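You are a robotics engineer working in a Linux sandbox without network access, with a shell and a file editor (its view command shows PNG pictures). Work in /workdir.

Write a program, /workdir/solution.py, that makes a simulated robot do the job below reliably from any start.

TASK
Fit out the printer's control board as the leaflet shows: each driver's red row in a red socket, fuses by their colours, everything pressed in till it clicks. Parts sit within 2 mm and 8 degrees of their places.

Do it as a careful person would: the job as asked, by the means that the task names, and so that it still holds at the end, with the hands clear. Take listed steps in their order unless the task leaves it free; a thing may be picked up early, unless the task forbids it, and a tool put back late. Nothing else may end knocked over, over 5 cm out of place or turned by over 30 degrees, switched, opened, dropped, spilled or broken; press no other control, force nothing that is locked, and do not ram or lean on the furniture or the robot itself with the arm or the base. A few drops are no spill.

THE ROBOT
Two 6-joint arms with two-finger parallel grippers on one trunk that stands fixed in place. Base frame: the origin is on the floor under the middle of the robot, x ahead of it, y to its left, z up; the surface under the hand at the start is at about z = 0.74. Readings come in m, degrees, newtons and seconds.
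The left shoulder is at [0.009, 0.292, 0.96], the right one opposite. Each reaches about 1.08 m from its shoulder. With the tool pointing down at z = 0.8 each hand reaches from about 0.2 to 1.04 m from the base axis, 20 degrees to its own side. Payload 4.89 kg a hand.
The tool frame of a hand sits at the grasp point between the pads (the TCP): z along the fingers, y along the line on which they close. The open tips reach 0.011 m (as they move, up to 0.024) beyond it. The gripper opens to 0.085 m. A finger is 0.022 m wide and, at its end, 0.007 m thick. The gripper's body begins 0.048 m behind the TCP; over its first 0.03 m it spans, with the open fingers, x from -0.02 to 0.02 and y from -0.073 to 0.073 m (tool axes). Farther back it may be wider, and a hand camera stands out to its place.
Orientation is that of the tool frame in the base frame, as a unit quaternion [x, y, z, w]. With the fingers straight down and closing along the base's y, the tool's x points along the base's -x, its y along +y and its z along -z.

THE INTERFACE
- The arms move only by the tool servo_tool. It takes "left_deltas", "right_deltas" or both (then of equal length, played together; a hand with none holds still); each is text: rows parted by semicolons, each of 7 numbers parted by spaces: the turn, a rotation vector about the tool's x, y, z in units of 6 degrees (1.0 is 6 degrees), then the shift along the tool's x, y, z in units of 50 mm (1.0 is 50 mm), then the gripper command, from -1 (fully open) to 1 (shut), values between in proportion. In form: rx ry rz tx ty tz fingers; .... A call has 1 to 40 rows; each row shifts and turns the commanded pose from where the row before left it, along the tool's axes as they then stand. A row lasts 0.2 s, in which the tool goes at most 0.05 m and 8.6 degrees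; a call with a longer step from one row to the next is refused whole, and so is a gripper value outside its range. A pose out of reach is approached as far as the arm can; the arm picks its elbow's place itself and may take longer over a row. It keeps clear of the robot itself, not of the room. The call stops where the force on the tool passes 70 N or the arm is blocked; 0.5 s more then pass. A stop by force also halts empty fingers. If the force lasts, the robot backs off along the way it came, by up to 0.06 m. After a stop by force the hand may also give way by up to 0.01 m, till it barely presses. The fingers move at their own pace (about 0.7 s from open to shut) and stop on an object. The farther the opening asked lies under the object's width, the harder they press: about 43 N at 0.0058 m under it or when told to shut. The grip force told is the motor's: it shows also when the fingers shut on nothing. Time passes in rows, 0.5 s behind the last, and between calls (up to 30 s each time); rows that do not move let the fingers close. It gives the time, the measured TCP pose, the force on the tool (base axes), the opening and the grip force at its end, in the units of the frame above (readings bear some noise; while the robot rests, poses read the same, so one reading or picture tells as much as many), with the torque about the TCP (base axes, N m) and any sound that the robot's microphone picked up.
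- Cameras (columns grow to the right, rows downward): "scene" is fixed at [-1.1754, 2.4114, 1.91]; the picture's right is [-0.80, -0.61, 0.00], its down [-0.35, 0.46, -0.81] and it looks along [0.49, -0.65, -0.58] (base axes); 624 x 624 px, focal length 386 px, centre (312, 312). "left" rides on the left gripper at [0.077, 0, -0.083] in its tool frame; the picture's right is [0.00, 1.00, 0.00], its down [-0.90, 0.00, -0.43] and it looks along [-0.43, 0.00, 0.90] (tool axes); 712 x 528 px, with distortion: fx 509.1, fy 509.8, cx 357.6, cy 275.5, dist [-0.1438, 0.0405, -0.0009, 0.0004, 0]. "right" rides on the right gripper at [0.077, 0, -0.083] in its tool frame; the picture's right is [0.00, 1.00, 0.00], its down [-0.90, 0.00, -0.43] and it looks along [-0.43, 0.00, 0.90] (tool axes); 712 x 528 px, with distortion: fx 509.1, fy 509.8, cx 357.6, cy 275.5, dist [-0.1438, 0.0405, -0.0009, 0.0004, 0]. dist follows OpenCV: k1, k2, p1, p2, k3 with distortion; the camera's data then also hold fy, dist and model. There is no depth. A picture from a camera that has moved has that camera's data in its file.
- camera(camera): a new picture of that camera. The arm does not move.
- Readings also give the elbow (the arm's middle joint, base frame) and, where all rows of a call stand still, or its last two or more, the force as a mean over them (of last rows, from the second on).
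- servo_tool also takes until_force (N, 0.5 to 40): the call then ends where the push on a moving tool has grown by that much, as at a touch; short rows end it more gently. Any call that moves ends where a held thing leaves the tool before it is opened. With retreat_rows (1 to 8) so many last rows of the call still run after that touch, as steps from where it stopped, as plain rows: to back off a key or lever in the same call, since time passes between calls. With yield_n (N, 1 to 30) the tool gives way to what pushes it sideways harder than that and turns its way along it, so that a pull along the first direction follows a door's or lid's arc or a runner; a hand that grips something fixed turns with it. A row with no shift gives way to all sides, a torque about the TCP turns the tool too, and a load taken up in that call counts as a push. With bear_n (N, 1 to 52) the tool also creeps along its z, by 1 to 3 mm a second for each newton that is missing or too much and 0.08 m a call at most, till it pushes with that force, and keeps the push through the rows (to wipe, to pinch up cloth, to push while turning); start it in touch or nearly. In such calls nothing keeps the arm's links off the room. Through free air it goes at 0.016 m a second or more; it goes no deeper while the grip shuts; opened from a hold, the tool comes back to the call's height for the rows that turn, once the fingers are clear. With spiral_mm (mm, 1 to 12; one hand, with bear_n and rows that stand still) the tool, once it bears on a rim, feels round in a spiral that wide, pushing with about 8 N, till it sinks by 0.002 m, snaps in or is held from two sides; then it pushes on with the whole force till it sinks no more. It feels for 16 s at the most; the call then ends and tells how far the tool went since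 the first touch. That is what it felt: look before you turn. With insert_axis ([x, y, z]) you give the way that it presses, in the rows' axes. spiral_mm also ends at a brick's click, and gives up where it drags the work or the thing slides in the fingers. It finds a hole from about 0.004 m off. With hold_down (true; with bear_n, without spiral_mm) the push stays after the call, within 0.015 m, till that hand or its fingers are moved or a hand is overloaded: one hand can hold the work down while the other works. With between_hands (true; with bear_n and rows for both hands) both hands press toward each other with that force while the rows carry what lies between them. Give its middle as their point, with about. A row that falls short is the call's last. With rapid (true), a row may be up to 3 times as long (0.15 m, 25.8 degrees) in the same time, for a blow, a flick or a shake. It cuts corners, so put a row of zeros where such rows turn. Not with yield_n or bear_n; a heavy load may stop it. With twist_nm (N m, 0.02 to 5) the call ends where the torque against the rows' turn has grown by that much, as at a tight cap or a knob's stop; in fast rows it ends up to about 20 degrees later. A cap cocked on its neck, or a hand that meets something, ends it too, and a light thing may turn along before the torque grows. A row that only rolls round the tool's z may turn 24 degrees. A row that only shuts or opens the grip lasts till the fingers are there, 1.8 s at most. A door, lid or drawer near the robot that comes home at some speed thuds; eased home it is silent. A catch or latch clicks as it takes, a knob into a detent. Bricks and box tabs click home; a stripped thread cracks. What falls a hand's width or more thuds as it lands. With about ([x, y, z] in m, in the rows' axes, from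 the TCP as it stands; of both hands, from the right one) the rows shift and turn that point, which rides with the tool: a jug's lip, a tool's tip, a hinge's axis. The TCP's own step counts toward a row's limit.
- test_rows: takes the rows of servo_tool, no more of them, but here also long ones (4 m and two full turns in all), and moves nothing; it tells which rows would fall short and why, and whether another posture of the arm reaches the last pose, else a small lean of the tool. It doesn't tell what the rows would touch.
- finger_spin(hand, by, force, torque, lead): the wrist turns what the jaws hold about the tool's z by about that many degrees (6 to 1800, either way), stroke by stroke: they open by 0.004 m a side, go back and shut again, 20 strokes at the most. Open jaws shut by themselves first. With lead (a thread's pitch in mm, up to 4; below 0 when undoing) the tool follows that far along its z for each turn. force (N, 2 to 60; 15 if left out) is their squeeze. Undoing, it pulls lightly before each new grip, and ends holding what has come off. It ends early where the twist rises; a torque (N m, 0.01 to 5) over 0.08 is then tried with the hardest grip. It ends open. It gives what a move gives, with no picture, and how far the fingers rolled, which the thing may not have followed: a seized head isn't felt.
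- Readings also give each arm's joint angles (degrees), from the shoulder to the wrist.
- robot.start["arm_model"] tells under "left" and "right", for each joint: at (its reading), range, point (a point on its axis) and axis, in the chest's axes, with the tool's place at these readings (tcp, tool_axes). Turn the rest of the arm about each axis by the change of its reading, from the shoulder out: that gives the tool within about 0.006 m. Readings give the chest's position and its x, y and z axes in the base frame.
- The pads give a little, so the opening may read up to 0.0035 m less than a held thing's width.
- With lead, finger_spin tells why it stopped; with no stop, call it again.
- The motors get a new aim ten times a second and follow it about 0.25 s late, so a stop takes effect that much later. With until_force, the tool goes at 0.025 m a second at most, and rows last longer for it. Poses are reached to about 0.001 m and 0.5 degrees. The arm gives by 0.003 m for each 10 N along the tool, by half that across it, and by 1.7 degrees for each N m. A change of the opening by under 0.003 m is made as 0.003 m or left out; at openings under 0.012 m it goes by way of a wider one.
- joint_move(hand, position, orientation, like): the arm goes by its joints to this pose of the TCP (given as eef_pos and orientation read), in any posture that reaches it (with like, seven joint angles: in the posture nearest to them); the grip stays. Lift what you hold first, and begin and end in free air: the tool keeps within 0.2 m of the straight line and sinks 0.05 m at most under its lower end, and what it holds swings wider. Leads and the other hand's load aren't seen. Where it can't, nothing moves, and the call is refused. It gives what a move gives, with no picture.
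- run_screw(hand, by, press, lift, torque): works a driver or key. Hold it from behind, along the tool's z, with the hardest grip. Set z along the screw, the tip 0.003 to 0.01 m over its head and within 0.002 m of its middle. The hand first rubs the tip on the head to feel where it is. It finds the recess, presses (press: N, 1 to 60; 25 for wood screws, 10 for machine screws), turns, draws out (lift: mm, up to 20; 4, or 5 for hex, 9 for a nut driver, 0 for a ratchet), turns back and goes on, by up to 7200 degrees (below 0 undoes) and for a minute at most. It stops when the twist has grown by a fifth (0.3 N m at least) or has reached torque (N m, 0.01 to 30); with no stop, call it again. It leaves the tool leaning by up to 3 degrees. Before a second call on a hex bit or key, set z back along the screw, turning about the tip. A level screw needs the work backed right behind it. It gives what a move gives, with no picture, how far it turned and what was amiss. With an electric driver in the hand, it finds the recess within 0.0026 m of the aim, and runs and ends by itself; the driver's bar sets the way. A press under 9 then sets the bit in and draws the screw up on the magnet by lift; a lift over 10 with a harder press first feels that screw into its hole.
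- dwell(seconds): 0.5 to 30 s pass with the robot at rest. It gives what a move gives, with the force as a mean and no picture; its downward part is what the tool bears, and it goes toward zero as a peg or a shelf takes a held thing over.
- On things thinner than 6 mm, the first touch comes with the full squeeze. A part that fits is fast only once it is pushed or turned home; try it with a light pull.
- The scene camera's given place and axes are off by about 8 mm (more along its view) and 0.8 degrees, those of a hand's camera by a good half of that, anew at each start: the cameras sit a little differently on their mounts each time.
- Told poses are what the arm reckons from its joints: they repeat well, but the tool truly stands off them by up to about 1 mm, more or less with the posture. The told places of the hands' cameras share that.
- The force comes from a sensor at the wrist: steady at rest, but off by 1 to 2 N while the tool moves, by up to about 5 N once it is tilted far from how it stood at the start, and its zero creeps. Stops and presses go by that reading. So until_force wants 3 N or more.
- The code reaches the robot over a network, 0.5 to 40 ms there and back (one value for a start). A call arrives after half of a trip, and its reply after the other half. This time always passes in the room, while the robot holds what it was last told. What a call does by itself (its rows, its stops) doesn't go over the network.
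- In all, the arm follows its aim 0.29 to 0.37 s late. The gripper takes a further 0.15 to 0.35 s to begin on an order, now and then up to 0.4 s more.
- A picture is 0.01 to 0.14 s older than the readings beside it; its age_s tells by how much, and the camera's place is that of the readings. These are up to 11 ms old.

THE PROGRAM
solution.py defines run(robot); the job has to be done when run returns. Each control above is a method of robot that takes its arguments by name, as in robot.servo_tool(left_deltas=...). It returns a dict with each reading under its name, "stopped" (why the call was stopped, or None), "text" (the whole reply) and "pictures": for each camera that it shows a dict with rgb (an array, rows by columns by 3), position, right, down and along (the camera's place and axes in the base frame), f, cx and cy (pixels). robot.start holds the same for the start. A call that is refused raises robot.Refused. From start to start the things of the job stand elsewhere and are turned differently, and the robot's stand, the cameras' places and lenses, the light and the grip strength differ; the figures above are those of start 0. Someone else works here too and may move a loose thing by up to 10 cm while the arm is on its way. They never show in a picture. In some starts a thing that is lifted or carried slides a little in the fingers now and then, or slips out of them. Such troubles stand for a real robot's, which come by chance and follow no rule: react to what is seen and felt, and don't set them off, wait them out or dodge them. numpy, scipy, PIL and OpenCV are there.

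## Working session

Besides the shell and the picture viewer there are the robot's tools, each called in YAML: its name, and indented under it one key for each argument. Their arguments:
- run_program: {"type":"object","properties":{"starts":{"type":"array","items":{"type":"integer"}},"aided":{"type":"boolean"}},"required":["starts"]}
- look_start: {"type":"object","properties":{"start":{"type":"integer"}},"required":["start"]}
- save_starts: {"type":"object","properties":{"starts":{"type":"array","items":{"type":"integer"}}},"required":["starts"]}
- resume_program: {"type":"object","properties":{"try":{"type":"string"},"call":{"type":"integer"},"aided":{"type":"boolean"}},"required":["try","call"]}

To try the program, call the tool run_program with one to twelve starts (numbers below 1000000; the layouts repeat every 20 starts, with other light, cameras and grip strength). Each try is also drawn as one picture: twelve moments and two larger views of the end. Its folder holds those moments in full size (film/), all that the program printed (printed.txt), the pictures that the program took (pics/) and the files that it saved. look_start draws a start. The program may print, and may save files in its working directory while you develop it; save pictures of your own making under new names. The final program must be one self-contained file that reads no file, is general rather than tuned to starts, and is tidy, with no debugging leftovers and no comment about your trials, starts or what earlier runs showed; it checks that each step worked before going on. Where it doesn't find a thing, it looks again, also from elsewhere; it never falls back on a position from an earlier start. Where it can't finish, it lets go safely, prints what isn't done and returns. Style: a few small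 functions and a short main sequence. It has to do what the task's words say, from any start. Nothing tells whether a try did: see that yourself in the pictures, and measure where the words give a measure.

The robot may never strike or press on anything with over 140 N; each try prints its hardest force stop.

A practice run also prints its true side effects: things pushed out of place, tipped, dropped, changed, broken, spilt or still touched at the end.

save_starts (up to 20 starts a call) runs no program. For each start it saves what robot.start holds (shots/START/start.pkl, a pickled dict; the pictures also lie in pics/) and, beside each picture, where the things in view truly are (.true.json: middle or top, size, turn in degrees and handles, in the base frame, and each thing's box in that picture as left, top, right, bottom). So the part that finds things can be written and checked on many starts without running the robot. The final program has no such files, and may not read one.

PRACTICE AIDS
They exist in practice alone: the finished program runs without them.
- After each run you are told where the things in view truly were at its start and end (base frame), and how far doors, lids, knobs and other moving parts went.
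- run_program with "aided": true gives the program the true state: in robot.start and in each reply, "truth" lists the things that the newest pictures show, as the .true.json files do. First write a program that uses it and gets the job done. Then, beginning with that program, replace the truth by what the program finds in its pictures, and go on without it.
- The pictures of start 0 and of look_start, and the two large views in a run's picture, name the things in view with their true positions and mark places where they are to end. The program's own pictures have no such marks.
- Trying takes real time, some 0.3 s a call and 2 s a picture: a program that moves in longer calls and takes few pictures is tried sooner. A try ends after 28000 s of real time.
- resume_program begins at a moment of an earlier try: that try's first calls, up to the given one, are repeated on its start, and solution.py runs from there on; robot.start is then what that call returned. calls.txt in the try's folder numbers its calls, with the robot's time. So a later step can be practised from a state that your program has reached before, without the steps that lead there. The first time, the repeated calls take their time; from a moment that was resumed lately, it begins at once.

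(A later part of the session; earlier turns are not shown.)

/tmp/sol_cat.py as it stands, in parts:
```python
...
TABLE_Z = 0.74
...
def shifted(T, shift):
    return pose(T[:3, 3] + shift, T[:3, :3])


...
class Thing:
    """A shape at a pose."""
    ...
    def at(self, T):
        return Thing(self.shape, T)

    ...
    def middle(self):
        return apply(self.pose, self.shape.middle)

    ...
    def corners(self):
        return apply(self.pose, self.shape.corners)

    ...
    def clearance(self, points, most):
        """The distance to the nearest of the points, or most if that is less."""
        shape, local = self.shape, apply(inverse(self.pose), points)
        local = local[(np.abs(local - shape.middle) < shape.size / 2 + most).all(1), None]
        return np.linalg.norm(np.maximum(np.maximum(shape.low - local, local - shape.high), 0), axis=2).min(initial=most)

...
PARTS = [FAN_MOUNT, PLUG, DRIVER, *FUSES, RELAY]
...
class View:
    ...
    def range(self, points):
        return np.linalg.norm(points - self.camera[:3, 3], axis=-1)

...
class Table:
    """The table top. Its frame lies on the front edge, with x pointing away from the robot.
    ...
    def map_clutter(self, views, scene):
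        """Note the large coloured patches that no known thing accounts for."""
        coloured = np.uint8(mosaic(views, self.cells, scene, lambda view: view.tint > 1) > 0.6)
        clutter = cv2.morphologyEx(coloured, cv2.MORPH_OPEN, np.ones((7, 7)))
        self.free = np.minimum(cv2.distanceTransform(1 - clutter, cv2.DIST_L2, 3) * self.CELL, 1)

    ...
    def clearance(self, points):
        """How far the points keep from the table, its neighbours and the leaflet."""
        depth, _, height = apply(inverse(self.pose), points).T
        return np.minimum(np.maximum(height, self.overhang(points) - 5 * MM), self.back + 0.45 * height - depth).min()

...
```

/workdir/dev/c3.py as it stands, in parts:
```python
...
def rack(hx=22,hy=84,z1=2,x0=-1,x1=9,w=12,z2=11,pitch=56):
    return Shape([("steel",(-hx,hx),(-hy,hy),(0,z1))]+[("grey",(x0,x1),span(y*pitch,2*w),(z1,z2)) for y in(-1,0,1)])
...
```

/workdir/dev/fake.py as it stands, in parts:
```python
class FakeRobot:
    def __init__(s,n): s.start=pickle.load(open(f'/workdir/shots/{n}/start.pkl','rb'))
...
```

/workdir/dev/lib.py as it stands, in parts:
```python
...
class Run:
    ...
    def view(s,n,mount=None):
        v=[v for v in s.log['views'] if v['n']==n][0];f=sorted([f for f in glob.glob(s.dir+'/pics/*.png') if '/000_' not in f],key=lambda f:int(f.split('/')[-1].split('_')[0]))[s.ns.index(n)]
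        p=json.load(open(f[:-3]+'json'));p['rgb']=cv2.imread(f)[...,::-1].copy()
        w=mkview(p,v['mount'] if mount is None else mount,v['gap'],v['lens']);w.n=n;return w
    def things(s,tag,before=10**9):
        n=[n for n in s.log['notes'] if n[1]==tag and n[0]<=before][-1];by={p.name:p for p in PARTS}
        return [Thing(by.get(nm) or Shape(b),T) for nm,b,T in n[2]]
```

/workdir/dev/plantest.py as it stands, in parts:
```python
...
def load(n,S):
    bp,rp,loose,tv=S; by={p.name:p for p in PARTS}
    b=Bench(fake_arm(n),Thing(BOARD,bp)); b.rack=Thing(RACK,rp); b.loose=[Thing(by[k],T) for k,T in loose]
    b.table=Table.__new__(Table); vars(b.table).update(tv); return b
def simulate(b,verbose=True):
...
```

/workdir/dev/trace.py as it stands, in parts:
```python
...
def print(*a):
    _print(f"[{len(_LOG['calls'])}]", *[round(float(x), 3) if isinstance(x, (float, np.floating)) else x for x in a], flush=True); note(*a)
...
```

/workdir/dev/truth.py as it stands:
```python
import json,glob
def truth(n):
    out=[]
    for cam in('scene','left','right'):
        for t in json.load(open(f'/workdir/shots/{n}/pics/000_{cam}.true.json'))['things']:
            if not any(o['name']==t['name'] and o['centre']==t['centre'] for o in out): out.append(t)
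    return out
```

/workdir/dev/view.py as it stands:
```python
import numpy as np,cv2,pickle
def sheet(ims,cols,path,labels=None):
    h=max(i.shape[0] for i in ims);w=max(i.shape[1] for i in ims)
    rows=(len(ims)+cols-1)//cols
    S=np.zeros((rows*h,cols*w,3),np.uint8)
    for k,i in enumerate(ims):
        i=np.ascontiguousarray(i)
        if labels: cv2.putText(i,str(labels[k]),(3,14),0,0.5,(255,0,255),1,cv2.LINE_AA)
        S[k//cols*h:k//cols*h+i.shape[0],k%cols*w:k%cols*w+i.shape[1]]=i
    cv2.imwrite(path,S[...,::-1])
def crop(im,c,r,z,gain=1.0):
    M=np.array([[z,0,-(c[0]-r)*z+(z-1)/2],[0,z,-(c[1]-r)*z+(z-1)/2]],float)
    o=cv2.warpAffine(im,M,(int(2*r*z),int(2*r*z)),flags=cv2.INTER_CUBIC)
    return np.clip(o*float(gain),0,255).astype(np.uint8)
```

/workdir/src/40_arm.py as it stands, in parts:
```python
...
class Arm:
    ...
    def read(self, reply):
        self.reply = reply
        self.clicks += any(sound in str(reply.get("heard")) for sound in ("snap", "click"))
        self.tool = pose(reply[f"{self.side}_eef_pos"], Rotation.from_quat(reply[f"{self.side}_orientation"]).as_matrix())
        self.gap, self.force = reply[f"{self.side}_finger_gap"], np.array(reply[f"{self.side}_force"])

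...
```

```bash
cd /workdir; cat src/70_act.py src/90_main.py; cat dev/mk.sh dev/trace.py dev/lib.py
```

```text
# ---------------------------------------------------------------- handling

def inspect(bench, thing):
    """The loose part as two close views show it."""
    views, part = bench.look_twice(thing.middle, 0.2), thing.shape
    bench.loose.remove(thing)
    scene = bench.scene(bench.rack)
    near = sorted(spots(views[0], part, thing.middle[2]), key=lambda spot: np.linalg.norm(spot - thing.middle))
    spot = near[0] if near and np.linalg.norm(near[0] - thing.middle) < 0.04 else thing.middle
    propped = bench.rack and bench.rack.clearance(spot[None], 1) < part.radius
    if propped:
        tries = [((12, 12, 15, 4, 4, 3), TABLE_Z + lift * MM) for lift in (1, 3, 6)]
    else:
        tries = [((0.3, 0.3, 15, 4, 4, 1), TABLE_Z)]
    score, seen = max((recognise(views, part, spot, scene, *how) for how in tries), key=lambda pair: pair[0])
    note("inspect", score, seen and show(seen), seen and (seen.middle - thing.middle) * 1e3); keep("inspect", seen, score=score)  # DBG
    if score < 0.8:
        raise Trouble("it is not where it was")
    height = seen.corners[:, 2].min() - TABLE_Z
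    if height < 0 or not propped:
        seen = seen.at(shifted(seen.pose, -height * Z))
    bench.loose.insert(0, seen)
    return seen


def lower(arm, target, force=4):
    """Go down to the target, ever more slowly, till something is touched. Tells the height that is left."""
    near = shifted(target, min(8 * MM, (arm.aim - target)[2, 3]) * Z)
    arm.play(arm.between(arm.aim, near, 5 * MM) + arm.between(near, target, MM), until_force=force)
    note("lower", (arm.tool - target)[:3, 3] * 1e3, arm.force, arm.reply["stopped"] and arm.reply["stopped"][:80])  # DBG
    return (arm.tool - target)[2, 3] if arm.reply["stopped"] else 0.0


def rise(bench):
    """Go straight up to the travelling height, slowly at first."""
    arm = bench.arm
    clear = shifted(arm.aim, 0.012 * Z)
    arm.play(arm.between(arm.aim, clear, 4 * MM) + arm.between(clear, bench.raised(clear), 0.015))


def take(bench, thing, carry):
    """Close the fingers on the part and lift it."""
    arm, tool = bench.arm, thing.pose @ carry.grip
    arm.opening = carry.opening
    bench.travel(tool)
    if lower(arm, tool) > 2.5 * MM:
        raise Trouble("the fingers met something above it")
    arm.jaws(0)
    note("closed", arm.gap * 1e3, carry.width * 1e3, arm.force, (arm.tool - tool)[:3, 3] * 1e3, arm.reply[arm.side + '_finger_force'])  # DBG
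    bench.loose.remove(thing)
    miss = (inverse(arm.tool) @ tool)[:3, 3] * (1, 0, 1)
    arm.held, bench.way_back = thing.at(shifted(inverse(carry.grip), miss)), replace(carry, goal=thing)
    arm.check_grip()
    rise(bench)


def let_go(bench, opening):
    bench.arm.held = None
    bench.arm.jaws(opening)
    rise(bench)


def set_down(bench, carry):
    """Put the held part on the table at the carry's goal."""
    tool = carry.goal.pose @ inverse(bench.arm.held.pose)
    bench.travel(tool)
    if lower(bench.arm, shifted(tool, -3 * MM * Z)) > 12 * MM:
        raise Trouble("something is in the way on the table")
    let_go(bench, carry.opening)
    bench.loose.insert(0, carry.goal)


def slid(view, gripped, scene):
    """The held part, wherever it has slid or pivoted to between the pads."""
    guesses = [gripped.at(nudged(gripped.pose, np.r_[np.radians(pivot) * view.tool[:3, 1], view.tool[:3, :3] @ shift], gripped.middle))
               for pivot in range(-30, 31, 10) for shift in product(np.arange(-6, 7, 3) * MM, (0,), np.arange(-4, 9, 4) * MM)]
    guesses.sort(key=lambda guess: -colour_support([view], guess, scene))
    fits = [fit([view], guess, (0.3, 3, 0.3, 2, 0.3, 2), scene, frame=view.tool[:3, :3]) for guess in [gripped] + guesses[:8]]
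    return max(fits, key=lambda thing: likeness([view], thing, scene) - swivel(thing.pose, gripped.pose) / 200)


def sight(bench, carry):
    """Correct the held part's pose in the fingers, and the board's pose, from a new picture.

    One picture tells little about the part's distance and tilt, so these stay as they were unless it has slid.
    """
    view, board = bench.arm.look(), levelled(bench.board)
    gripped = bench.arm.held.at(view.tool @ bench.arm.held.pose)
    line = axes(gripped.middle - view.camera[:3, 3], view.tool[:3, 0])
    held = fit([view], gripped, (0.2, 0.2, 0.3, 0.4, 0.3, 0.1), [board], frame=line)
    if np.linalg.norm(held.middle - gripped.middle) > 1.6 * MM or edge_support([view], held, [board]) < 0.45:
        note("has slid?", (held.middle - gripped.middle) @ line * 1e3, edge_support([view], held, [board]))  # DBG
        held = slid(view, gripped, [board])
    board = fit([view], board, (0.1, 0.1, 0.5, 1.5, 1.5, 0.7), [held])
    note("sight held", (held.middle - gripped.middle) @ view.tool[:3, :3] * 1e3, Rotation.from_matrix(held.pose[:3, :3] @ gripped.pose[:3, :3].T).as_rotvec(degrees=True) @ view.tool[:3, :3], edge_support([view], held, [board]), "board", (board.middle - bench.board.middle) * 1e3, round(board.pose[2, 3] * 1e3, 1), bearing(board.pose[:3, 0]) - bearing(bench.board.pose[:3, 0]), edge_support([view], board, [held])); keep("sight", held, board, gripped)  # DBG
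    if edge_support([view], board, [held]) < 0.3:
        raise Trouble("the board is not where it was")
    bench.arm.held, bench.board = held.at(inverse(view.tool) @ held.pose), board
    if edge_support([view], held, [board]) < 0.35 or swivel(bench.arm.held.pose, inverse(carry.grip)) > 12:
        raise Trouble("it has shifted in the fingers")
    flipped = held.at(held.pose @ pose(rotation=turn(Z, 180)))
    if held.shape.keyed and likeness([view], flipped, [board]) > likeness([view], held, [board]) + 0.05:
        raise Trouble("it is the wrong way round")


def steer(arm, target, tolerance):
    """Hop till the held part stands right over its place: the arm ignores steps under a millimetre."""
    aim, corners = target, arm.held.corners
    for _ in range(6):
        arm.play(arm.between(arm.aim, shifted(aim, 3 * MM * Z), 4 * MM) + [aim])
        error = np.linalg.norm((apply(target, corners) - apply(arm.tool, corners))[:, :2], axis=1).max()
        note("steer", error * 1e3, step_to(target, arm.tool, target[:3, 3]) * [57.3, 57.3, 57.3, 1e3, 1e3, 1e3])  # DBG
        if error < tolerance:
            break
        aim = nudged(arm.aim, 0.7 * step_to(target, arm.tool, target[:3, 3]), target[:3, 3])


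def feel(arm, above, tolerance):
    """Bring the held part straight down from that pose till it touches."""
    steer(arm, above, tolerance)
    lower(arm, shifted(arm.aim, -12 * MM * Z), 5)


def correct_distance(arm, height):
    """The held part stands on a rim that it seemed to be this high above: correct that along the line of sight."""
    line = arm.held.middle - arm.lens[:3, 3]
    if abs(height) < 3.5 * MM:
        arm.held = arm.held.at(shifted(arm.held.pose, -height * line / (line @ arm.tool[2, :3])))


def press(arm, clicks):
    """Push straight down ever harder, till it clicks or slips aside. Tells if there are more clicks than given."""
    start = arm.tool
    for force in (16, 24, 32, 40, 46, 52, 52):
        arm.bear(force)
        note("press", force, arm.tool[:3, 3] * 1e3, arm.force, arm.reply.get("heard"))  # DBG
        if arm.clicks > clicks:
            arm.bear(force)
        if arm.clicks > clicks or np.linalg.norm((arm.tool - start)[:2, 3]) > 2.5 * MM:
            break
    arm.bear(2)
    return arm.clicks > clicks


def press_on_top(bench, thing, clicks):
    """Press a part that sticks in its socket with the shut fingers."""
    arm, top = bench.arm, apply(thing.pose, thing.shape.high[:, 2].max() * Z)
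    tools = [pose(top - fingertip(0) * along, axes(along, arm.aim[:3, 0])) for along in (-Z, arm.aim[:3, 2])]
    tool = min(tools, key=lambda tool: hindrance(bench, shifted(tool, 2 * MM * Z), 0, [bench.board]) == np.inf)
    arm.jaws(0)
    bench.travel(tool)
    lower(arm, shifted(tool, -2 * MM * Z))
    clicked = press(arm, clicks)
    rise(bench)
    return clicked


def insert(bench, seat, carry):
    """Lead the held part into its seat and press it home. Tells whether it clicked."""
    arm, home, clicks = bench.arm, inverse(bench.board.pose) @ carry.goal.pose, bench.arm.clicks

    def over(height, aside=(0, 0, 0)):
        shift = bench.board.pose[:3, :3] @ (aside + (seat.depth + height) * Z) * MM
        return shifted(bench.board.pose @ home, shift) @ inverse(arm.held.pose)

    def height():
        return (arm.tool - over(0))[2, 3]

    def state(tag):  # DBG
        d = inverse(bench.board.pose @ home) @ arm.tool @ arm.held.pose  # DBG
        tr = [t for t in arm.reply.get('truth', []) if np.linalg.norm(np.array(t['centre']) - apply(bench.board.pose @ home, seat.part.middle)) < 0.015 and 'unit' not in t['name']]  # DBG
        note(tag, (d[:3, 3] * 1e3 - seat.depth * Z) * (np.sign(home[0, 0]), np.sign(home[0, 0]), 1), Rotation.from_matrix(d[:3, :3]).as_rotvec(degrees=True), arm.force, round(arm.gap * 1e3, 1), arm.reply.get('heard'), [(t['centre'], t['yaw'], t['tilt']) for t in tr])  # DBG
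    bench.travel(over(0))
    sight(bench, carry)
    lower(arm, over(9))
    if seat.rim:
        sight(bench, carry)
        feel(arm, over(3.5, seat.rim), 0.9 * MM)
        state("rim")  # DBG
        correct_distance(arm, height())
        arm.move(over(9), 4 * MM)
    for aside in (0 * X, 0 * X, X, -X, Y, -Y):
        sight(bench, carry)
        feel(arm, over(3.5, aside), 0.45 * MM)
        state("touch")  # DBG
        arm.bear(6)
        state("bear")  # DBG
        if height() > (0.8 if seat.rim else -3) * MM:
            correct_distance(arm, height())
        elif press(arm, clicks):
            break
        else:
            sight(bench, carry)
            if height() < -3 * MM:
                break
        arm.move(over(9), 4 * MM)
    else:
        raise Trouble("it does not go in")
    state("pressed")  # DBG
    let_go(bench, carry.opening)
    thing = carry.goal.at(bench.board.pose @ home)
    bench.board = with_part(bench.board, thing)
    return arm.clicks > clicks or press_on_top(bench, thing, clicks)


def with_part(board, thing):
    """The board with a seated part as a piece of it."""
    ranges = apply(inverse(board.pose) @ thing.pose, np.stack([thing.shape.low, thing.shape.high], 1)) / MM
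    return Thing(Shape(board.shape.boxes + [(box[0], *new.T) for box, new in zip(thing.shape.boxes, ranges)]), board.pose)


# ---------------------------------------------------------------- the job

def empty_hand(bench):
    """Lift the hand, and put what it holds back where it was taken from."""
    rise(bench)
    if bench.arm.held:
        set_down(bench, bench.way_back)


def fit_part(bench, seat):
    """Bring a part to the seat, carry by carry, and take stock anew after each mishap."""
    mishaps, stale = 0, False
    for _ in range(16):
        try:
            if stale:
                empty_hand(bench)
                locate_board(bench)
                survey(bench, 0.06 * (mishaps % 3 - 1))
                stale = False
            checkpoint(bench, seat)  # DBG
            things = [thing for thing in bench.loose if thing.shape is seat.part]
            if not things:
                raise Trouble("it is not to be seen")
            thing = inspect(bench, things[0])
            carry, last = plan(bench, thing, seat)
            note('plan', carry.cost, carry.width * 1e3, angle((thing.pose @ carry.grip)[:3, 2], -Z), angle((carry.goal.pose @ carry.grip)[:3, 2], -Z), show(carry.goal))  # DBG
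            take(bench, thing, carry)
            if last:
                return insert(bench, seat, carry)
            set_down(bench, carry)
        except Trouble as trouble:
            print(f"{seat.part.name}: {trouble}")
            mishaps, stale = mishaps + 1, True
            if mishaps > 3:
                break
    empty_hand(bench)
    return False


def fit_all(bench, seats):
    for done, seat in enumerate(seats):
        if not fit_part(bench, seat):
            print("Not done:", seat.part.name)
    bench.look_around(bench.board.pose[:3, 3], 0.27, 2)  # DBG
    print("Finished.")


def run(robot):
    bench = choose_arm(robot)
    find_table(bench)
    calibrate(bench)
    survey(bench)
    fit_all(bench, SEATS)
#!/bin/bash
# mk.sh [experiment.py] | mk.sh -r RUN CALL 'seat indices (python expr, optional)'
cd /workdir
if [ "$1" = "-r" ]; then
python3 - "$2" "$3" "${4:-None}" > /tmp/exp.py <<'P'
import sys,pickle,glob,base64,zlib
S=pickle.load(open(glob.glob(f'/workdir/runs/{sys.argv[1]}*')[0]+'/trace.pkl','rb'))['states'][int(sys.argv[2])]
print(f'''def run(robot):
    import base64, zlib
    S = pickle.loads(zlib.decompress(base64.b64decode({base64.b64encode(zlib.compress(pickle.dumps(S)))!r})))
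    fit_all(restore(robot, S), [SEATS[k] for k in {sys.argv[3]} or range(S["seat"], 12)])''')
P
set -- /tmp/exp.py
fi
cat src/[0-9]*.py $1 dev/trace.py > solution.py
python3 -c "import ast;ast.parse(open('solution.py').read())"


# ---------------------------------------------------------------- development only
import pickle, time, traceback
np.set_printoptions(precision=2, suppress=True, linewidth=170)
_LOG = dict(calls=[], views=[], notes=[])
_print = print
def print(*a):
    _print(f"[{len(_LOG['calls'])}]", *[round(float(x), 3) if isinstance(x, (float, np.floating)) else x for x in a], flush=True); note(*a)
def note(*a):
    with open('notes.txt', 'a') as f: _print(f"[{len(_LOG['calls'])}]", *[round(float(x), 3) if isinstance(x, (float, np.floating)) else x for x in a], file=f)
def show(th): return f"{getattr(th.shape,'name','thing')} {th.middle*1e3} tilt {angle(th.pose[:3,2],Z):.1f} xz {th.pose[2,0]:.2f} yz {th.pose[2,1]:.2f} yaw {bearing(th.pose[:3,2 if abs(th.pose[2,2])<.7 else 0]):.1f} low {th.corners[:,2].min()*1e3-740:.1f}"
def keep(tag, *things, **more):
    _LOG['notes'].append((len(_LOG['calls']), tag, [(getattr(t.shape, 'name', None), t.shape.boxes, t.pose) for t in things if t], more))
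class _Robot:
    def __init__(self, robot): self._r = robot; self.start = robot.start; self.Refused = robot.Refused
    def __getattr__(self, name):
        def call(**k):
            r = getattr(self._r, name)(**k)
            _LOG['calls'].append((name, k, {a: b for a, b in r.items() if a != 'pictures'}))
            return r
        return call
_view = View.__init__
def _init(self, picture, mount, lens, gap):
    _view(self, picture, mount, lens, gap); self.n = len(_LOG['calls'])
    _LOG['views'].append(dict(n=self.n, mount=mount, lens=lens, gap=gap))
View.__init__ = _init
_run = run
def run(robot):
    t = time.process_time()
    try: _run(_Robot(robot))
    finally:
        _LOG['start'] = {a: b for a, b in robot.start.items() if a != 'pictures'}
        pickle.dump(_LOG, open('trace.pkl', 'wb')); print('cpu', time.process_time() - t)
def checkpoint(bench, seat):
    import copy
    pack = lambda t: t and (getattr(t.shape, 'name', None), t.shape.boxes, t.pose)
    _LOG.setdefault('states', {})[len(_LOG['calls'])] = copy.deepcopy(dict(seat=SEATS.index(seat), board=pack(bench.board), rack=pack(bench.rack), loose=[pack(t) for t in bench.loose],
        table={k: v for k, v in vars(bench.table).items() if k != 'cells'}, arm={k: v for k, v in vars(bench.arm).items() if k not in ('robot', 'reply')}))
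    note('== checkpoint', seat.part.name)
def restore(robot, S):
    by = {p.name: p for p in PARTS}; unpack = lambda t: t and Thing(by.get(t[0]) or Shape(t[1]), t[2])
    arm = Arm.__new__(Arm); vars(arm).update(S['arm']); arm.robot = robot; arm.reply = robot and robot.start
    bench = Bench(arm, unpack(S['board'])); bench.rack = unpack(S['rack']); bench.loose = [unpack(t) for t in S['loose']]
    bench.table = Table.__new__(Table); vars(bench.table).update(S['table'])
    return bench
import glob,sys,pickle,time,json
sys.path.insert(0,'/workdir/dev')
_src=''.join(open(f).read() for f in sorted(glob.glob('/workdir/src/[0-9]*.py')))
open('/tmp/sol_cat.py','w').write(_src)
exec(compile(_src,'/tmp/sol_cat.py','exec'))
from view import sheet,crop
from truth import truth
np.set_printoptions(precision=3,suppress=True,linewidth=170)
CAM=pose([0.077,0,-0.083],axes(np.array([-0.43,0,0.9028]),Y))
def mkview(p,mount,gap=0.085,lens=CAM):
    v=View(p,mount,lens,gap);v.raw=p['rgb'];return v
def overlay(v,things,z=2,c=None,r=None,gain=None,scene=(),fingers=False):
    im=np.clip(v.rgb*(gain or 170),0,255).astype(np.uint8)
    if c is None: o=np.zeros(2);im=cv2.resize(im,None,fx=z,fy=z,interpolation=cv2.INTER_CUBIC if z>=1 else cv2.INTER_AREA)
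    else: o=np.array(c)-r;im=crop(im,c,r,z)
    for th in list(things)+[v.fingers]*fingers:
        P=th.shape.outline[0] if th is v.fingers else find_edges(v,th,2,[s for s in scene if s is not th])[0]
        for u in (v.project(apply(th.pose,P))-o)*z+(z-1)/2:
            if 0<=u[0]<im.shape[1]-1 and 0<=u[1]<im.shape[0]-1: im[int(round(u[1])),int(round(u[0]))]=(0,255,255) if th is v.fingers else (255,0,255)
    return im
PAL=np.array([(200,200,200),(0,0,0),(255,0,0),(255,140,0),(255,255,0),(0,200,0),(0,80,255)],np.uint8)
def show(th): return f"{getattr(th.shape,'name','thing')} {th.middle*1e3} tilt {angle(th.pose[:3,2],Z):.1f} xz {th.pose[2,0]:.2f} yz {th.pose[2,1]:.2f} yaw {bearing(th.pose[:3,2 if abs(th.pose[2,2])<.7 else 0]):.1f} low {th.corners[:,2].min()*1e3-740:.1f}"
VERBOSE=[False]
def note(*a):
    if VERBOSE[0]: print(*[round(float(x), 3) if isinstance(x, (float, np.floating)) else x for x in a])
def keep(*a,**k): pass
class Run:
    def __init__(s,name):
        s.dir=glob.glob(f'/workdir/runs/{name}*')[0];s.log=pickle.load(open(s.dir+'/trace.pkl','rb'));s.calls=s.log['calls'];s.ns=[v['n'] for v in s.log['views']]
        s.start=int(s.dir.split('start')[1].split('_')[0])
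    def view(s,n,mount=None):
        v=[v for v in s.log['views'] if v['n']==n][0];f=sorted([f for f in glob.glob(s.dir+'/pics/*.png') if '/000_' not in f],key=lambda f:int(f.split('/')[-1].split('_')[0]))[s.ns.index(n)]
        p=json.load(open(f[:-3]+'json'));p['rgb']=cv2.imread(f)[...,::-1].copy()
        w=mkview(p,v['mount'] if mount is None else mount,v['gap'],v['lens']);w.n=n;return w
    def things(s,tag,before=10**9):
        n=[n for n in s.log['notes'] if n[1]==tag and n[0]<=before][-1];by={p.name:p for p in PARTS}
        return [Thing(by.get(nm) or Shape(b),T) for nm,b,T in n[2]]
```

```bash
cd /workdir; cat dev/scenes.py dev/plantest.py dev/fake.py dev/e7.py dev/sub.py dev/mkx.sh
```

```text
# scenes from logged surveys -> /tmp/scenes.pkl ; plus synthetic ones from truth
exec(open('dev/lib.py').read()); exec(open('dev/fake.py').read())
S={}
for name in ('016_start0','020_start2','020_start5','020_start7','020_start9'):
    R=Run(name); sc=[n for n in R.log['notes'] if n[1]=='scene'][0]; n=sc[0]
    views=[R.view(k) for k in R.ns if k<=n][-6:]; th=R.things('scene',n); board,rack,loose=th[0],th[1],th[2:]
    T=Table(views,board); T.map_clutter(views,th); print(name,T.yaw,T.ends,len(loose))
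    S[R.start]=(board.pose,rack.pose,[(t.shape.name,t.pose) for t in loose],vars(T))
pickle.dump(S,open('/tmp/scenes.pkl','wb'))
exec(open('dev/lib.py').read()); exec(open('dev/fake.py').read())
def load(n,S):
    bp,rp,loose,tv=S; by={p.name:p for p in PARTS}
    b=Bench(fake_arm(n),Thing(BOARD,bp)); b.rack=Thing(RACK,rp); b.loose=[Thing(by[k],T) for k,T in loose]
    b.table=Table.__new__(Table); vars(b.table).update(tv); return b
def simulate(b,verbose=True):
    res=[]
    for seat in SEATS:
        c=[t for t in b.loose if t.shape is seat.part]
        if not c: continue
        th=c[0]; line=f"{seat.part.name:11} {th.middle[:2].round(2)}"; t=time.time()
        for k in range(5):
            try: carry,last=plan(b,th,seat)
            except Trouble as e: line+=f" FAIL {e}"; b.loose.remove(th); res.append(None); break
            A,B=th.pose@carry.grip,carry.goal.pose@carry.grip
            line+=f" | c{carry.cost:.1f} w{carry.width*1e3:.0f} {angle(A[:3,2],-Z):.0f}>{angle(B[:3,2],-Z):.0f}"
            b.loose.remove(th)
            if last:
                local=apply(inverse(b.board.pose)@carry.goal.pose,np.stack([seat.part.low,seat.part.high],1))/MM
                b.board=Thing(Shape(b.board.shape.boxes+[(box[0],*r.T) for box,r in zip(seat.part.boxes,local)]),b.board.pose); res.append(k+1); break
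            th=carry.goal; b.loose.append(th); line+=" @%.0f,%.0f"%tuple(apply(inverse(b.table.pose),th.middle)[:2]*1e3)
        if verbose or not res[-1]: print(line,f"{time.time()-t:.1f}s")
    return res
if __name__=='__main__':
    for n,S in pickle.load(open('/tmp/scenes.pkl','rb')).items(): print(n); simulate(load(n,S))
class FakeRobot:
    def __init__(s,n): s.start=pickle.load(open(f'/workdir/shots/{n}/start.pkl','rb'))
def fake_arm(n,side=None):
    arm=Arm(FakeRobot(n),side or ('left' if n%20 in(5,14) else 'right'))
    def play(poses,**k):
        arm.aim=arm.tool=poses[-1]; arm.rows+=len(poses); arm.path+=poses; return True
    arm.play=play; arm.rows=0; arm.path=[]
    class V: pass
    def look():
        v=V(); v.tool=arm.tool; v.camera=arm.tool@arm.lens; return v
    arm.look=look
    return arm
def true_board(n):
    b=[t for t in truth(n) if t['name']=='control unit'][0]
    return Thing(BOARD,pose([*b['centre'][:2],TABLE_Z+BOARD_HEIGHT],turn(Z,b['yaw'])))
def run(robot):
    bench = choose_arm(robot)
    find_table(bench)
    calibrate(bench)
    survey(bench)
    for thing in list(bench.loose):
        try: inspect(bench, thing)
        except Trouble as t: print(show(thing), t)
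def sub(f,a,b):
    f='/workdir/src/'+f; s=open(f).read(); assert s.count(a)==1,(f,a,s.count(a)); open(f,'w').write(s.replace(a,b))
def swap(f,start,end,new):
    """replace from the line starting with `start` up to (not including) `end`"""
    f='/workdir/src/'+f; s=open(f).read(); assert s.count(start)==1,(f,start,s.count(start)); a=s.index(start); b=s.index(end,a+1) if end else len(s)
    open(f,'w').write(s[:a]+new+s[b:])
#!/bin/bash
# mkx.sh RUN CHECKPOINT_CALL body.py : resume program with bench restored from a checkpoint; body defines go(robot, bench)
cd /workdir
python3 - "$1" "$2" "$3" > /tmp/exp.py <<'P'
import sys,pickle,glob,base64,zlib
S=pickle.load(open(glob.glob(f'/workdir/runs/{sys.argv[1]}*')[0]+'/trace.pkl','rb'))['states'][int(sys.argv[2])]
print(open(sys.argv[3]).read())
print(f'''def run(robot):
    import base64, zlib
    S = pickle.loads(zlib.decompress(base64.b64decode({base64.b64encode(zlib.compress(pickle.dumps(S)))!r})))
    go(robot, restore(robot, S))''')
P
cat src/[0-9]*.py /tmp/exp.py dev/trace.py > solution.py
python3 -c "import ast;ast.parse(open('solution.py').read())"
```

```bash
cd /workdir; cat > dev/scenes.py <<'E'
# scenes from logged surveys -> /tmp/scenes.pkl
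exec(open('dev/lib.py').read()); exec(open('dev/fake.py').read())
S={}
names=['016_start0','020_start2','020_start5','020_start7','020_start9']+[d.split('/')[-1] for d in sorted(glob.glob('runs/02[23]_*'))]
for name in names:
    R=Run(name); sc=[n for n in R.log['notes'] if n[1]=='scene'][0]; n=sc[0]
    views=[R.view(k) for k in R.ns if k<=n][-6:]; th=R.things('scene',n); board,rack,loose=th[0],th[1],th[2:]
    if name[:3] in('022','023'):
        by={p.name:p for p in PARTS}
        for nt in R.log['notes']:
            if nt[1]=='inspect' and nt[2] and nt[3]['score']>0.8:
                nm,b,T=nt[2][0]; t=Thing(by[nm],T); h=t.corners[:,2].min()-TABLE_Z
                if h<0 or rack.clearance(t.middle[None],1)>t.shape.radius: t=t.at(shifted(T,-h*Z))
                k=min(range(len(loose)),key=lambda k:np.linalg.norm(loose[k].middle-t.middle)+(loose[k].shape is not t.shape)); loose[k]=t
    T=Table(views,board); T.map_clutter(views,[board,rack]+loose); print(name,round(T.yaw,1),T.ends,len(loose),flush=True)
    S[R.start]=(board.pose,rack.pose,[(t.shape.name,t.pose) for t in loose],vars(T))
pickle.dump(S,open('/tmp/scenes.pkl','wb'))
E
time python3 dev/scenes.py; cp /tmp/scenes.pkl dev/scenes.pkl; ls shots
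```

```text
016_start0 -0.5 [-0.398  0.466] 12
020_start2 -0.4 [-0.413  0.447] 13
020_start5 45.3 [-0.398  0.485] 12
020_start7 0.1 [-0.403  0.493] 13
020_start9 0.0 [-0.428  0.464] 12
022_start21 -0.4 [-0.4   0.46] 12
022_start23 -0.0 [-0.416  0.464] 13
022_start24 0.5 [-0.434  0.494] 11
022_start26 0.1 [-0.412  0.492] 13
022_start28 0.3 [-0.411  0.493] 12
022_start30 0.4 [-0.447  0.398] 12
022_start31 -0.4 [-0.434  0.474] 12
022_start32 0.4 [-0.386  0.472] 12
022_start33 0.2 [-0.431  0.469] 13
022_start34 44.7 [-0.408  0.491] 12
023_start35 0.2 [-0.427  0.457] 12
023_start36 -0.5 [-0.398  0.491] 12
023_start37 0.4 [-0.447  0.485] 12
023_start38 -0.1 [-0.404  0.492] 11
023_start39 0.2 [-0.415  0.493] 12
0
1
10
11
12
13
14
15
16
17
18
19
2
3
4
5
6
7
8
9
real	0m57.696s
user	1m15.397s
sys	0m1.309s
```

```bash
cd /workdir; time python3 dev/plantest.py > /tmp/plan.txt 2>&1; grep -c . /tmp/plan.txt; awk '/^[0-9]+$/{n=$1;next} /FAIL/{print n": "$0}' /tmp/plan.txt; awk '/^[0-9]+$/{n=$1;next} {k=gsub(/\|/,"|"); s[n]+=k; split($0,a,"\\| c"); c=a[2]+0; if(c>m[n])m[n]=c} END{for(n in s) printf "%s:%d/%.0f ", n,s[n],m[n]}' /tmp/plan.txt
```

```text
76
5: blue fuse   [0.74 0.36] FAIL there is no way to take hold of it 3.4s
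9: yellow fuse [ 0.8 -0.3] FAIL there is no way to take hold of it 2.6s
0:24/25 2:24/22 5:21/13 7:25/25 9:24/22 21:0/0 
real	3m25.017s
user	3m23.456s
sys	0m0.335s
```

```bash
cd /workdir; tail -12 /tmp/plan.txt; sed -n 1,42p /tmp/plan.txt
```

```text
fan mount   [ 0.67 -0.3 ] | c0.7 w40 0>0 0.0s
21
Traceback (most recent call last):
  File "/workdir/dev/plantest.py", line 25, in <module>
    for n,S in pickle.load(open('/tmp/scenes.pkl','rb')).items(): print(n); simulate(load(n,S))
                                                                                     ~~~~^^^^^
  File "/workdir/dev/plantest.py", line 4, in load
    b=Bench(fake_arm(n),Thing(BOARD,bp)); b.rack=Thing(RACK,rp); b.loose=[Thing(by[k],T) for k,T in loose]
            ~~~~~~~~^^^
  File "<string>", line 4, in fake_arm
  File "<string>", line 2, in __init__
FileNotFoundError: [Errno 2] No such file or directory: '/workdir/shots/21/start.pkl'
0
driver      [ 0.71 -0.04] | c11.3 w20 24>78 @68,127 | c0.3 w14 0>0 4.0s
driver      [ 0.78 -0.04] | c11.2 w20 24>78 @68,127 | c0.3 w14 0>0 3.8s
driver      [0.93 0.03] | c25.2 w28 18>18 @68,127 | c11.1 w20 78>24 @68,127 | c0.3 w14 0>0 10.0s
driver      [0.75 0.01] | c11.2 w20 24>78 @68,127 | c0.3 w14 0>0 4.2s
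driver      [0.71 0.04] | c11.3 w20 25>78 @68,127 | c0.3 w14 0>0 4.2s
red fuse    [ 0.94 -0.34] | c11.6 w19 0>0 @68,127 | c5.1 w19 79>9 1.9s
blue fuse   [ 0.7  -0.39] | c11.7 w19 1>0 @68,127 | c5.2 w19 76>12 1.8s
yellow fuse [ 0.88 -0.45] | c11.7 w19 0>0 @68,127 | c5.2 w19 76>12 1.6s
relay       [ 0.76 -0.45] | c8.7 w22 1>0 @68,127 | c3.7 w22 78>12 1.7s
plug        [ 0.64 -0.38] | c9.0 w20 63>27 @68,127 | c0.4 w11 0>0 5.1s
plug        [ 0.7  -0.26] | c9.7 w20 40>51 @68,127 | c0.4 w11 0>0 5.4s
fan mount   [ 0.68 -0.16] | c0.7 w40 1>0 0.0s
2
driver      [ 0.67 -0.1 ] | c11.1 w20 23>78 @68,172 | c0.3 w14 0>0 4.2s
driver      [ 0.92 -0.12] | c17.2 w20 3>3 @68,172 | c11.1 w20 78>24 @68,172 | c0.3 w14 0>0 10.1s
driver      [ 0.74 -0.16] | c22.4 w20 62>63 @68,172 | c11.1 w20 78>24 @68,172 | c0.3 w14 0>0 11.0s
driver      [ 0.71 -0.02] | c0.3 w14 1>0 0.0s
driver      [ 0.73 -0.24] | c11.3 w20 24>78 @68,172 | c0.3 w14 0>0 4.0s
red fuse    [ 0.85 -0.53] | c11.7 w19 1>0 @68,172 | c5.1 w19 79>9 1.9s
blue fuse   [ 0.69 -0.37] | c11.7 w19 1>0 @68,172 | c5.1 w19 79>9 2.0s
yellow fuse [ 0.76 -0.49] | c11.7 w19 0>0 @68,172 | c5.1 w19 79>9 1.9s
relay       [ 0.93 -0.22] | c8.8 w22 8>6 @68,172 | c3.7 w22 78>12 2.0s
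plug        [ 0.94 -0.36] | c9.0 w20 62>27 @68,172 | c0.4 w11 0>0 5.3s
plug        [ 0.78 -0.61] | c9.0 w20 63>27 @68,172 | c0.4 w11 0>0 4.8s
fan mount   [ 0.67 -0.24] | c0.7 w40 1>0 0.0s
5
driver      [0.52 0.6 ] | c11.2 w20 24>78 @68,-218 | c0.3 w14 0>0 4.0s
driver      [0.6  0.67] | c11.2 w20 24>78 @68,-218 | c0.3 w14 0>0 4.0s
driver      [0.42 0.49] | c11.3 w20 24>78 @68,-218 | c0.3 w14 0>0 3.9s
driver      [0.56 0.43] | c11.3 w20 24>78 @68,-218 | c0.3 w14 0>0 3.7s
driver      [0.46 0.64] | c11.3 w20 24>78 @68,-218 | c0.3 w14 0>0 3.4s
red fuse    [0.86 0.46] | c11.7 w19 0>0 @68,-218 | c5.1 w19 76>12 1.4s
blue fuse   [0.74 0.36] FAIL there is no way to take hold of it 3.4s
yellow fuse [0.84 0.35] | c11.7 w19 0>0 @68,-218 | c5.1 w19 76>12 1.5s
relay       [0.92 0.3 ] | c8.7 w22 1>0 @68,-218 | c3.7 w22 78>12 1.7s
plug        [0.82 0.28] | c9.3 w20 54>36 @68,-218 | c0.4 w11 0>0 4.2s
plug        [0.63 0.36] | c12.9 w20 13>78 @68,-218 | c0.4 w11 0>0 4.3s
fan mount   [0.53 0.36] | c0.7 w40 1>0 0.0s
7
driver      [0.95 0.  ] | c25.2 w30 18>18 @68,257 | c11.2 w20 78>24 @68,257 | c0.3 w14 0>0 7.7s
driver      [ 0.7  -0.01] | c11.3 w20 24>78 @68,227 | c0.3 w14 0>0 3.1s
```

```bash
cd /workdir; python3 - <<'E'
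s=open('dev/fake.py').read()
s=s.replace("def __init__(s,n): s.start=pickle.load(open(f'/workdir/shots/{n}/start.pkl','rb'))","def __init__(s,n): s.start=pickle.load(open(f'/workdir/shots/{n%20}/start.pkl','rb'))")
open('dev/fake.py','w').write(s)
s=open('dev/plantest.py').read()
s=s.replace("for n,S in pickle.load(open('/tmp/scenes.pkl','rb')).items(): print(n); simulate(load(n,S))","""ALL=pickle.load(open('dev/scenes.pkl','rb'))
    for n in map(int,sys.argv[1:]): print(n); simulate(load(n,ALL[n])); sys.stdout.flush()""")
open('dev/plantest.py','w').write(s)
E
export OMP_NUM_THREADS=1 OPENBLAS_NUM_THREADS=1
python3 dev/plantest.py 21 23 24 26 28 30 31 32 > /tmp/planA.txt 2>&1 &
python3 dev/plantest.py 33 34 35 36 37 38 39 > /tmp/planB.txt 2>&1; wait
cat /tmp/planA.txt /tmp/planB.txt | awk '/^[0-9]+$/{n=$1;next} /FAIL/{print n": "$0;next} {split($0,a,"\\| c"); c=a[2]+0; if(c>13.5) print n": "$0}' | cut -c1-150
```

```text
21: driver      [ 0.97 -0.04] | c33.1 w30 21>21 @68,410 | c18.8 w20 24>78 @68,410 | c1.9 w10 9>9 13.1s
21: driver      [ 0.91 -0.02] | c37.6 w28 9>9 @68,410 | c18.2 w20 78>24 @68,410 | c1.4 w14 9>9 15.5s
21: driver      [0.95 0.03] | c38.5 w28 21>21 @68,410 | c18.2 w20 78>24 @68,410 | c1.4 w14 9>9 14.8s
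23: driver      [0.92 0.01] | c19.7 w20 39>39 @68,184 | c11.2 w20 24>78 @68,184 | c0.3 w14 0>0 8.8s
23: red fuse    [ 0.9  -0.35] | c16.3 w19 57>57 @68,184 | c5.1 w19 79>9 2.0s
24: driver      [ 0.76 -0.03] | c17.2 w20 24>78 @68,256 | c6.3 w14 0>0 5.2s
24: driver      [0.86 0.02] | c17.7 w20 0>0 @68,256 | c11.7 w20 24>78 @68,256 | c0.8 w10 0>0 9.8s
26: driver      [ 0.93 -0.05] | c24.4 w29 9>9 @68,143 | c11.1 w20 78>24 @68,143 | c0.3 w14 0>0 10.5s
26: red fuse    [ 0.87 -0.29] FAIL there is no way to take hold of it 2.3s
28: driver      [0.78 0.02] | c17.1 w20 0>0 @68,249 | c11.1 w20 78>24 @68,249 | c0.3 w14 0>0 9.6s
28: driver      [ 0.96 -0.  ] | c25.4 w28 21>21 @68,249 | c11.1 w20 78>24 @68,249 | c0.3 w14 0>0 9.5s
30: driver      [ 0.89 -0.  ] | c17.2 w20 9>9 @68,3 | c11.1 w20 78>24 @68,3 | c0.3 w14 0>0 10.0s
30: driver      [ 0.82 -0.03] | c17.1 w20 0>0 @68,3 | c11.1 w20 78>24 @68,3 | c0.3 w14 0>0 9.8s
30: driver      [ 0.9  -0.04] | c17.8 w20 3>3 @68,3 | c11.8 w20 78>24 @68,3 | c0.9 w14 6>6 9.7s
30: yellow fuse [ 0.94 -0.44] | c13.7 w19 0>0 @68,3 | c7.2 w19 76>12 2.2s
31: driver      [ 0.87 -0.02] | c17.1 w20 0>0 @68,211 | c11.1 w20 78>24 @68,211 | c0.3 w14 0>0 10.8s
32: driver      [ 0.71 -0.06] | c15.8 w20 24>78 @68,304 | c4.8 w14 24>24 5.5s
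32: driver      [0.8  0.06] | c17.7 w20 0>0 @68,304 | c11.7 w20 24>78 @68,304 | c0.8 w10 0>0 11.0s
32: driver      [0.97 0.05] | c26.1 w23 58>58 @68,304 | c11.1 w20 78>24 @68,304 | c0.3 w14 0>0 10.3s
33: driver      [ 0.98 -0.05] | c25.1 w20 33>33 @68,259 | c11.1 w20 78>24 @68,259 | c0.3 w14 0>0 7.8s
33: driver      [ 0.92 -0.06] | c17.8 w20 6>6 @68,259 | c11.7 w20 24>78 @68,259 | c0.8 w10 0>0 9.3s
33: driver      [ 0.84 -0.  ] | c18.9 w20 0>0 @68,259 | c12.9 w20 24>78 @68,259 | c1.9 w14 12>12 8.4s
33: red fuse    [ 0.86 -0.38] | c16.4 w19 2>2 @68,259 | c5.1 w19 79>9 1.6s
33: plug        [ 0.94 -0.34] | c14.7 w20 0>0 @68,-71 | c9.0 w20 63>27 @68,-71 | c0.4 w11 0>0 11.0s
34: driver      [0.73 0.68] | c17.1 w20 0>0 @68,-273 | c11.1 w20 78>24 @68,-273 | c0.3 w14 0>0 8.2s
35: driver      [ 0.96 -0.05] | c15.0 w20 24>78 @68,263 | c4.0 w14 21>21 4.6s
35: driver      [ 0.81 -0.1 ] | c17.7 w20 0>0 @68,263 | c11.7 w20 24>78 @68,263 | c0.8 w10 0>0 9.4s
35: blue fuse   [ 0.8 -0.4] FAIL there is no way to take hold of it 2.1s
35: plug        [ 0.95 -0.38] | c14.8 w20 0>0 @68,98 | c9.0 w20 63>27 @68,98 | c0.4 w11 0>0 10.6s
36: driver      [ 0.91 -0.15] | c24.1 w22 0>0 @68,247 | c11.1 w20 78>24 @68,247 | c0.3 w14 0>0 10.9s
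36: driver      [ 0.82 -0.05] | c17.1 w20 0>0 @68,247 | c11.1 w20 78>24 @68,247 | c0.3 w14 0>0 9.8s
36: driver      [ 0.85 -0.1 ] | c17.1 w20 0>0 @68,247 | c11.1 w20 78>24 @68,247 | c0.3 w14 0>0 9.8s
37: driver      [ 0.92 -0.04] | c18.7 w20 6>6 @68,213 | c11.1 w20 78>24 @68,213 | c0.3 w14 0>0 10.4s
37: driver      [0.77 0.02] | c18.9 w20 30>30 @68,138 | c11.1 w20 78>24 @68,138 | c0.3 w14 0>0 9.3s
37: driver      [0.9  0.09] | c18.9 w20 30>30 @68,138 | c11.1 w20 78>24 @68,138 | c0.3 w14 0>0 9.4s
37: plug        [ 0.97 -0.45] | c19.0 w22 3>3 @68,138 | c9.0 w20 63>27 @68,138 | c0.4 w11 0>0 11.5s
38: driver      [ 0.73 -0.11] | c17.2 w20 24>78 @68,391 | c6.3 w14 0>0 8.2s
38: driver      [ 0.68 -0.02] | c17.1 w20 0>0 @68,136 | c11.1 w20 78>24 @68,136 | c0.3 w14 0>0 10.2s
38: blue fuse   [ 0.77 -0.45] | c19.8 w23 2>0 @68,136 | c5.1 w19 79>9 2.7s
38: yellow fuse [ 0.86 -0.47] | c19.8 w24 1>0 @68,136 | c5.2 w19 76>12 2.8s
38: plug        [ 0.92 -0.2 ] | c14.7 w20 0>0 @68,136 | c9.0 w20 63>27 @68,136 | c0.4 w11 0>0 11.2s
39: yellow fuse [ 0.84 -0.44] | c21.7 w24 3>3 @68,110 | c5.2 w19 76>12 2.6s
```

```bash
cd /workdir; cat > dev/evalins.py <<'E'
exec(open('dev/lib.py').read())
by={p.name:p for p in PARTS}
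R=Run('022_start21'); c=[c for c in R.calls if c[2].get('truth')][-1]; print(c[2]['truth'][:2])
print(sorted({t['name'] for c in R.calls for t in c[2].get('truth',[])}))
E
python3 dev/evalins.py; cat dev/truth.py; cat dev/view.py
```

```text
[{'name': 'control unit', 'centre': [0.904, -0.174, 0.786], 'size': [0.2, 0.11, 0.093], 'yaw': 96.0, 'tilt': 0, 'foot_top_z': [0.74, 0.833]}, {'name': 'stepper driver', 'centre': [0.907, -0.023, 0.747], 'size': [0.015, 0.02, 0.023], 'yaw': 87.0, 'tilt': 102, 'foot_top_z': [0.737, 0.757]}]
['blue fuse', 'control board leaflet', 'control unit', 'fan mount', 'fuse rack', 'red fuse', 'red tape gun', 'relay', 'shipping carton back bottom flap', 'shipping carton back top flap', 'shipping carton back wall', 'shipping carton right bottom flap', 'shipping carton right top flap', 'shipping carton right wall', 'stepper driver', 'terminal plug', 'yellow fuse']
import json,glob
def truth(n):
    out=[]
    for cam in('scene','left','right'):
        for t in json.load(open(f'/workdir/shots/{n}/pics/000_{cam}.true.json'))['things']:
            if not any(o['name']==t['name'] and o['centre']==t['centre'] for o in out): out.append(t)
    return out
import numpy as np,cv2,pickle
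def sheet(ims,cols,path,labels=None):
    h=max(i.shape[0] for i in ims);w=max(i.shape[1] for i in ims)
    rows=(len(ims)+cols-1)//cols
    S=np.zeros((rows*h,cols*w,3),np.uint8)
    for k,i in enumerate(ims):
        i=np.ascontiguousarray(i)
        if labels: cv2.putText(i,str(labels[k]),(3,14),0,0.5,(255,0,255),1,cv2.LINE_AA)
        S[k//cols*h:k//cols*h+i.shape[0],k%cols*w:k%cols*w+i.shape[1]]=i
    cv2.imwrite(path,S[...,::-1])
def crop(im,c,r,z,gain=1.0):
    M=np.array([[z,0,-(c[0]-r)*z+(z-1)/2],[0,z,-(c[1]-r)*z+(z-1)/2]],float)
    o=cv2.warpAffine(im,M,(int(2*r*z),int(2*r*z)),flags=cv2.INTER_CUBIC)
    return np.clip(o*float(gain),0,255).astype(np.uint8)
```

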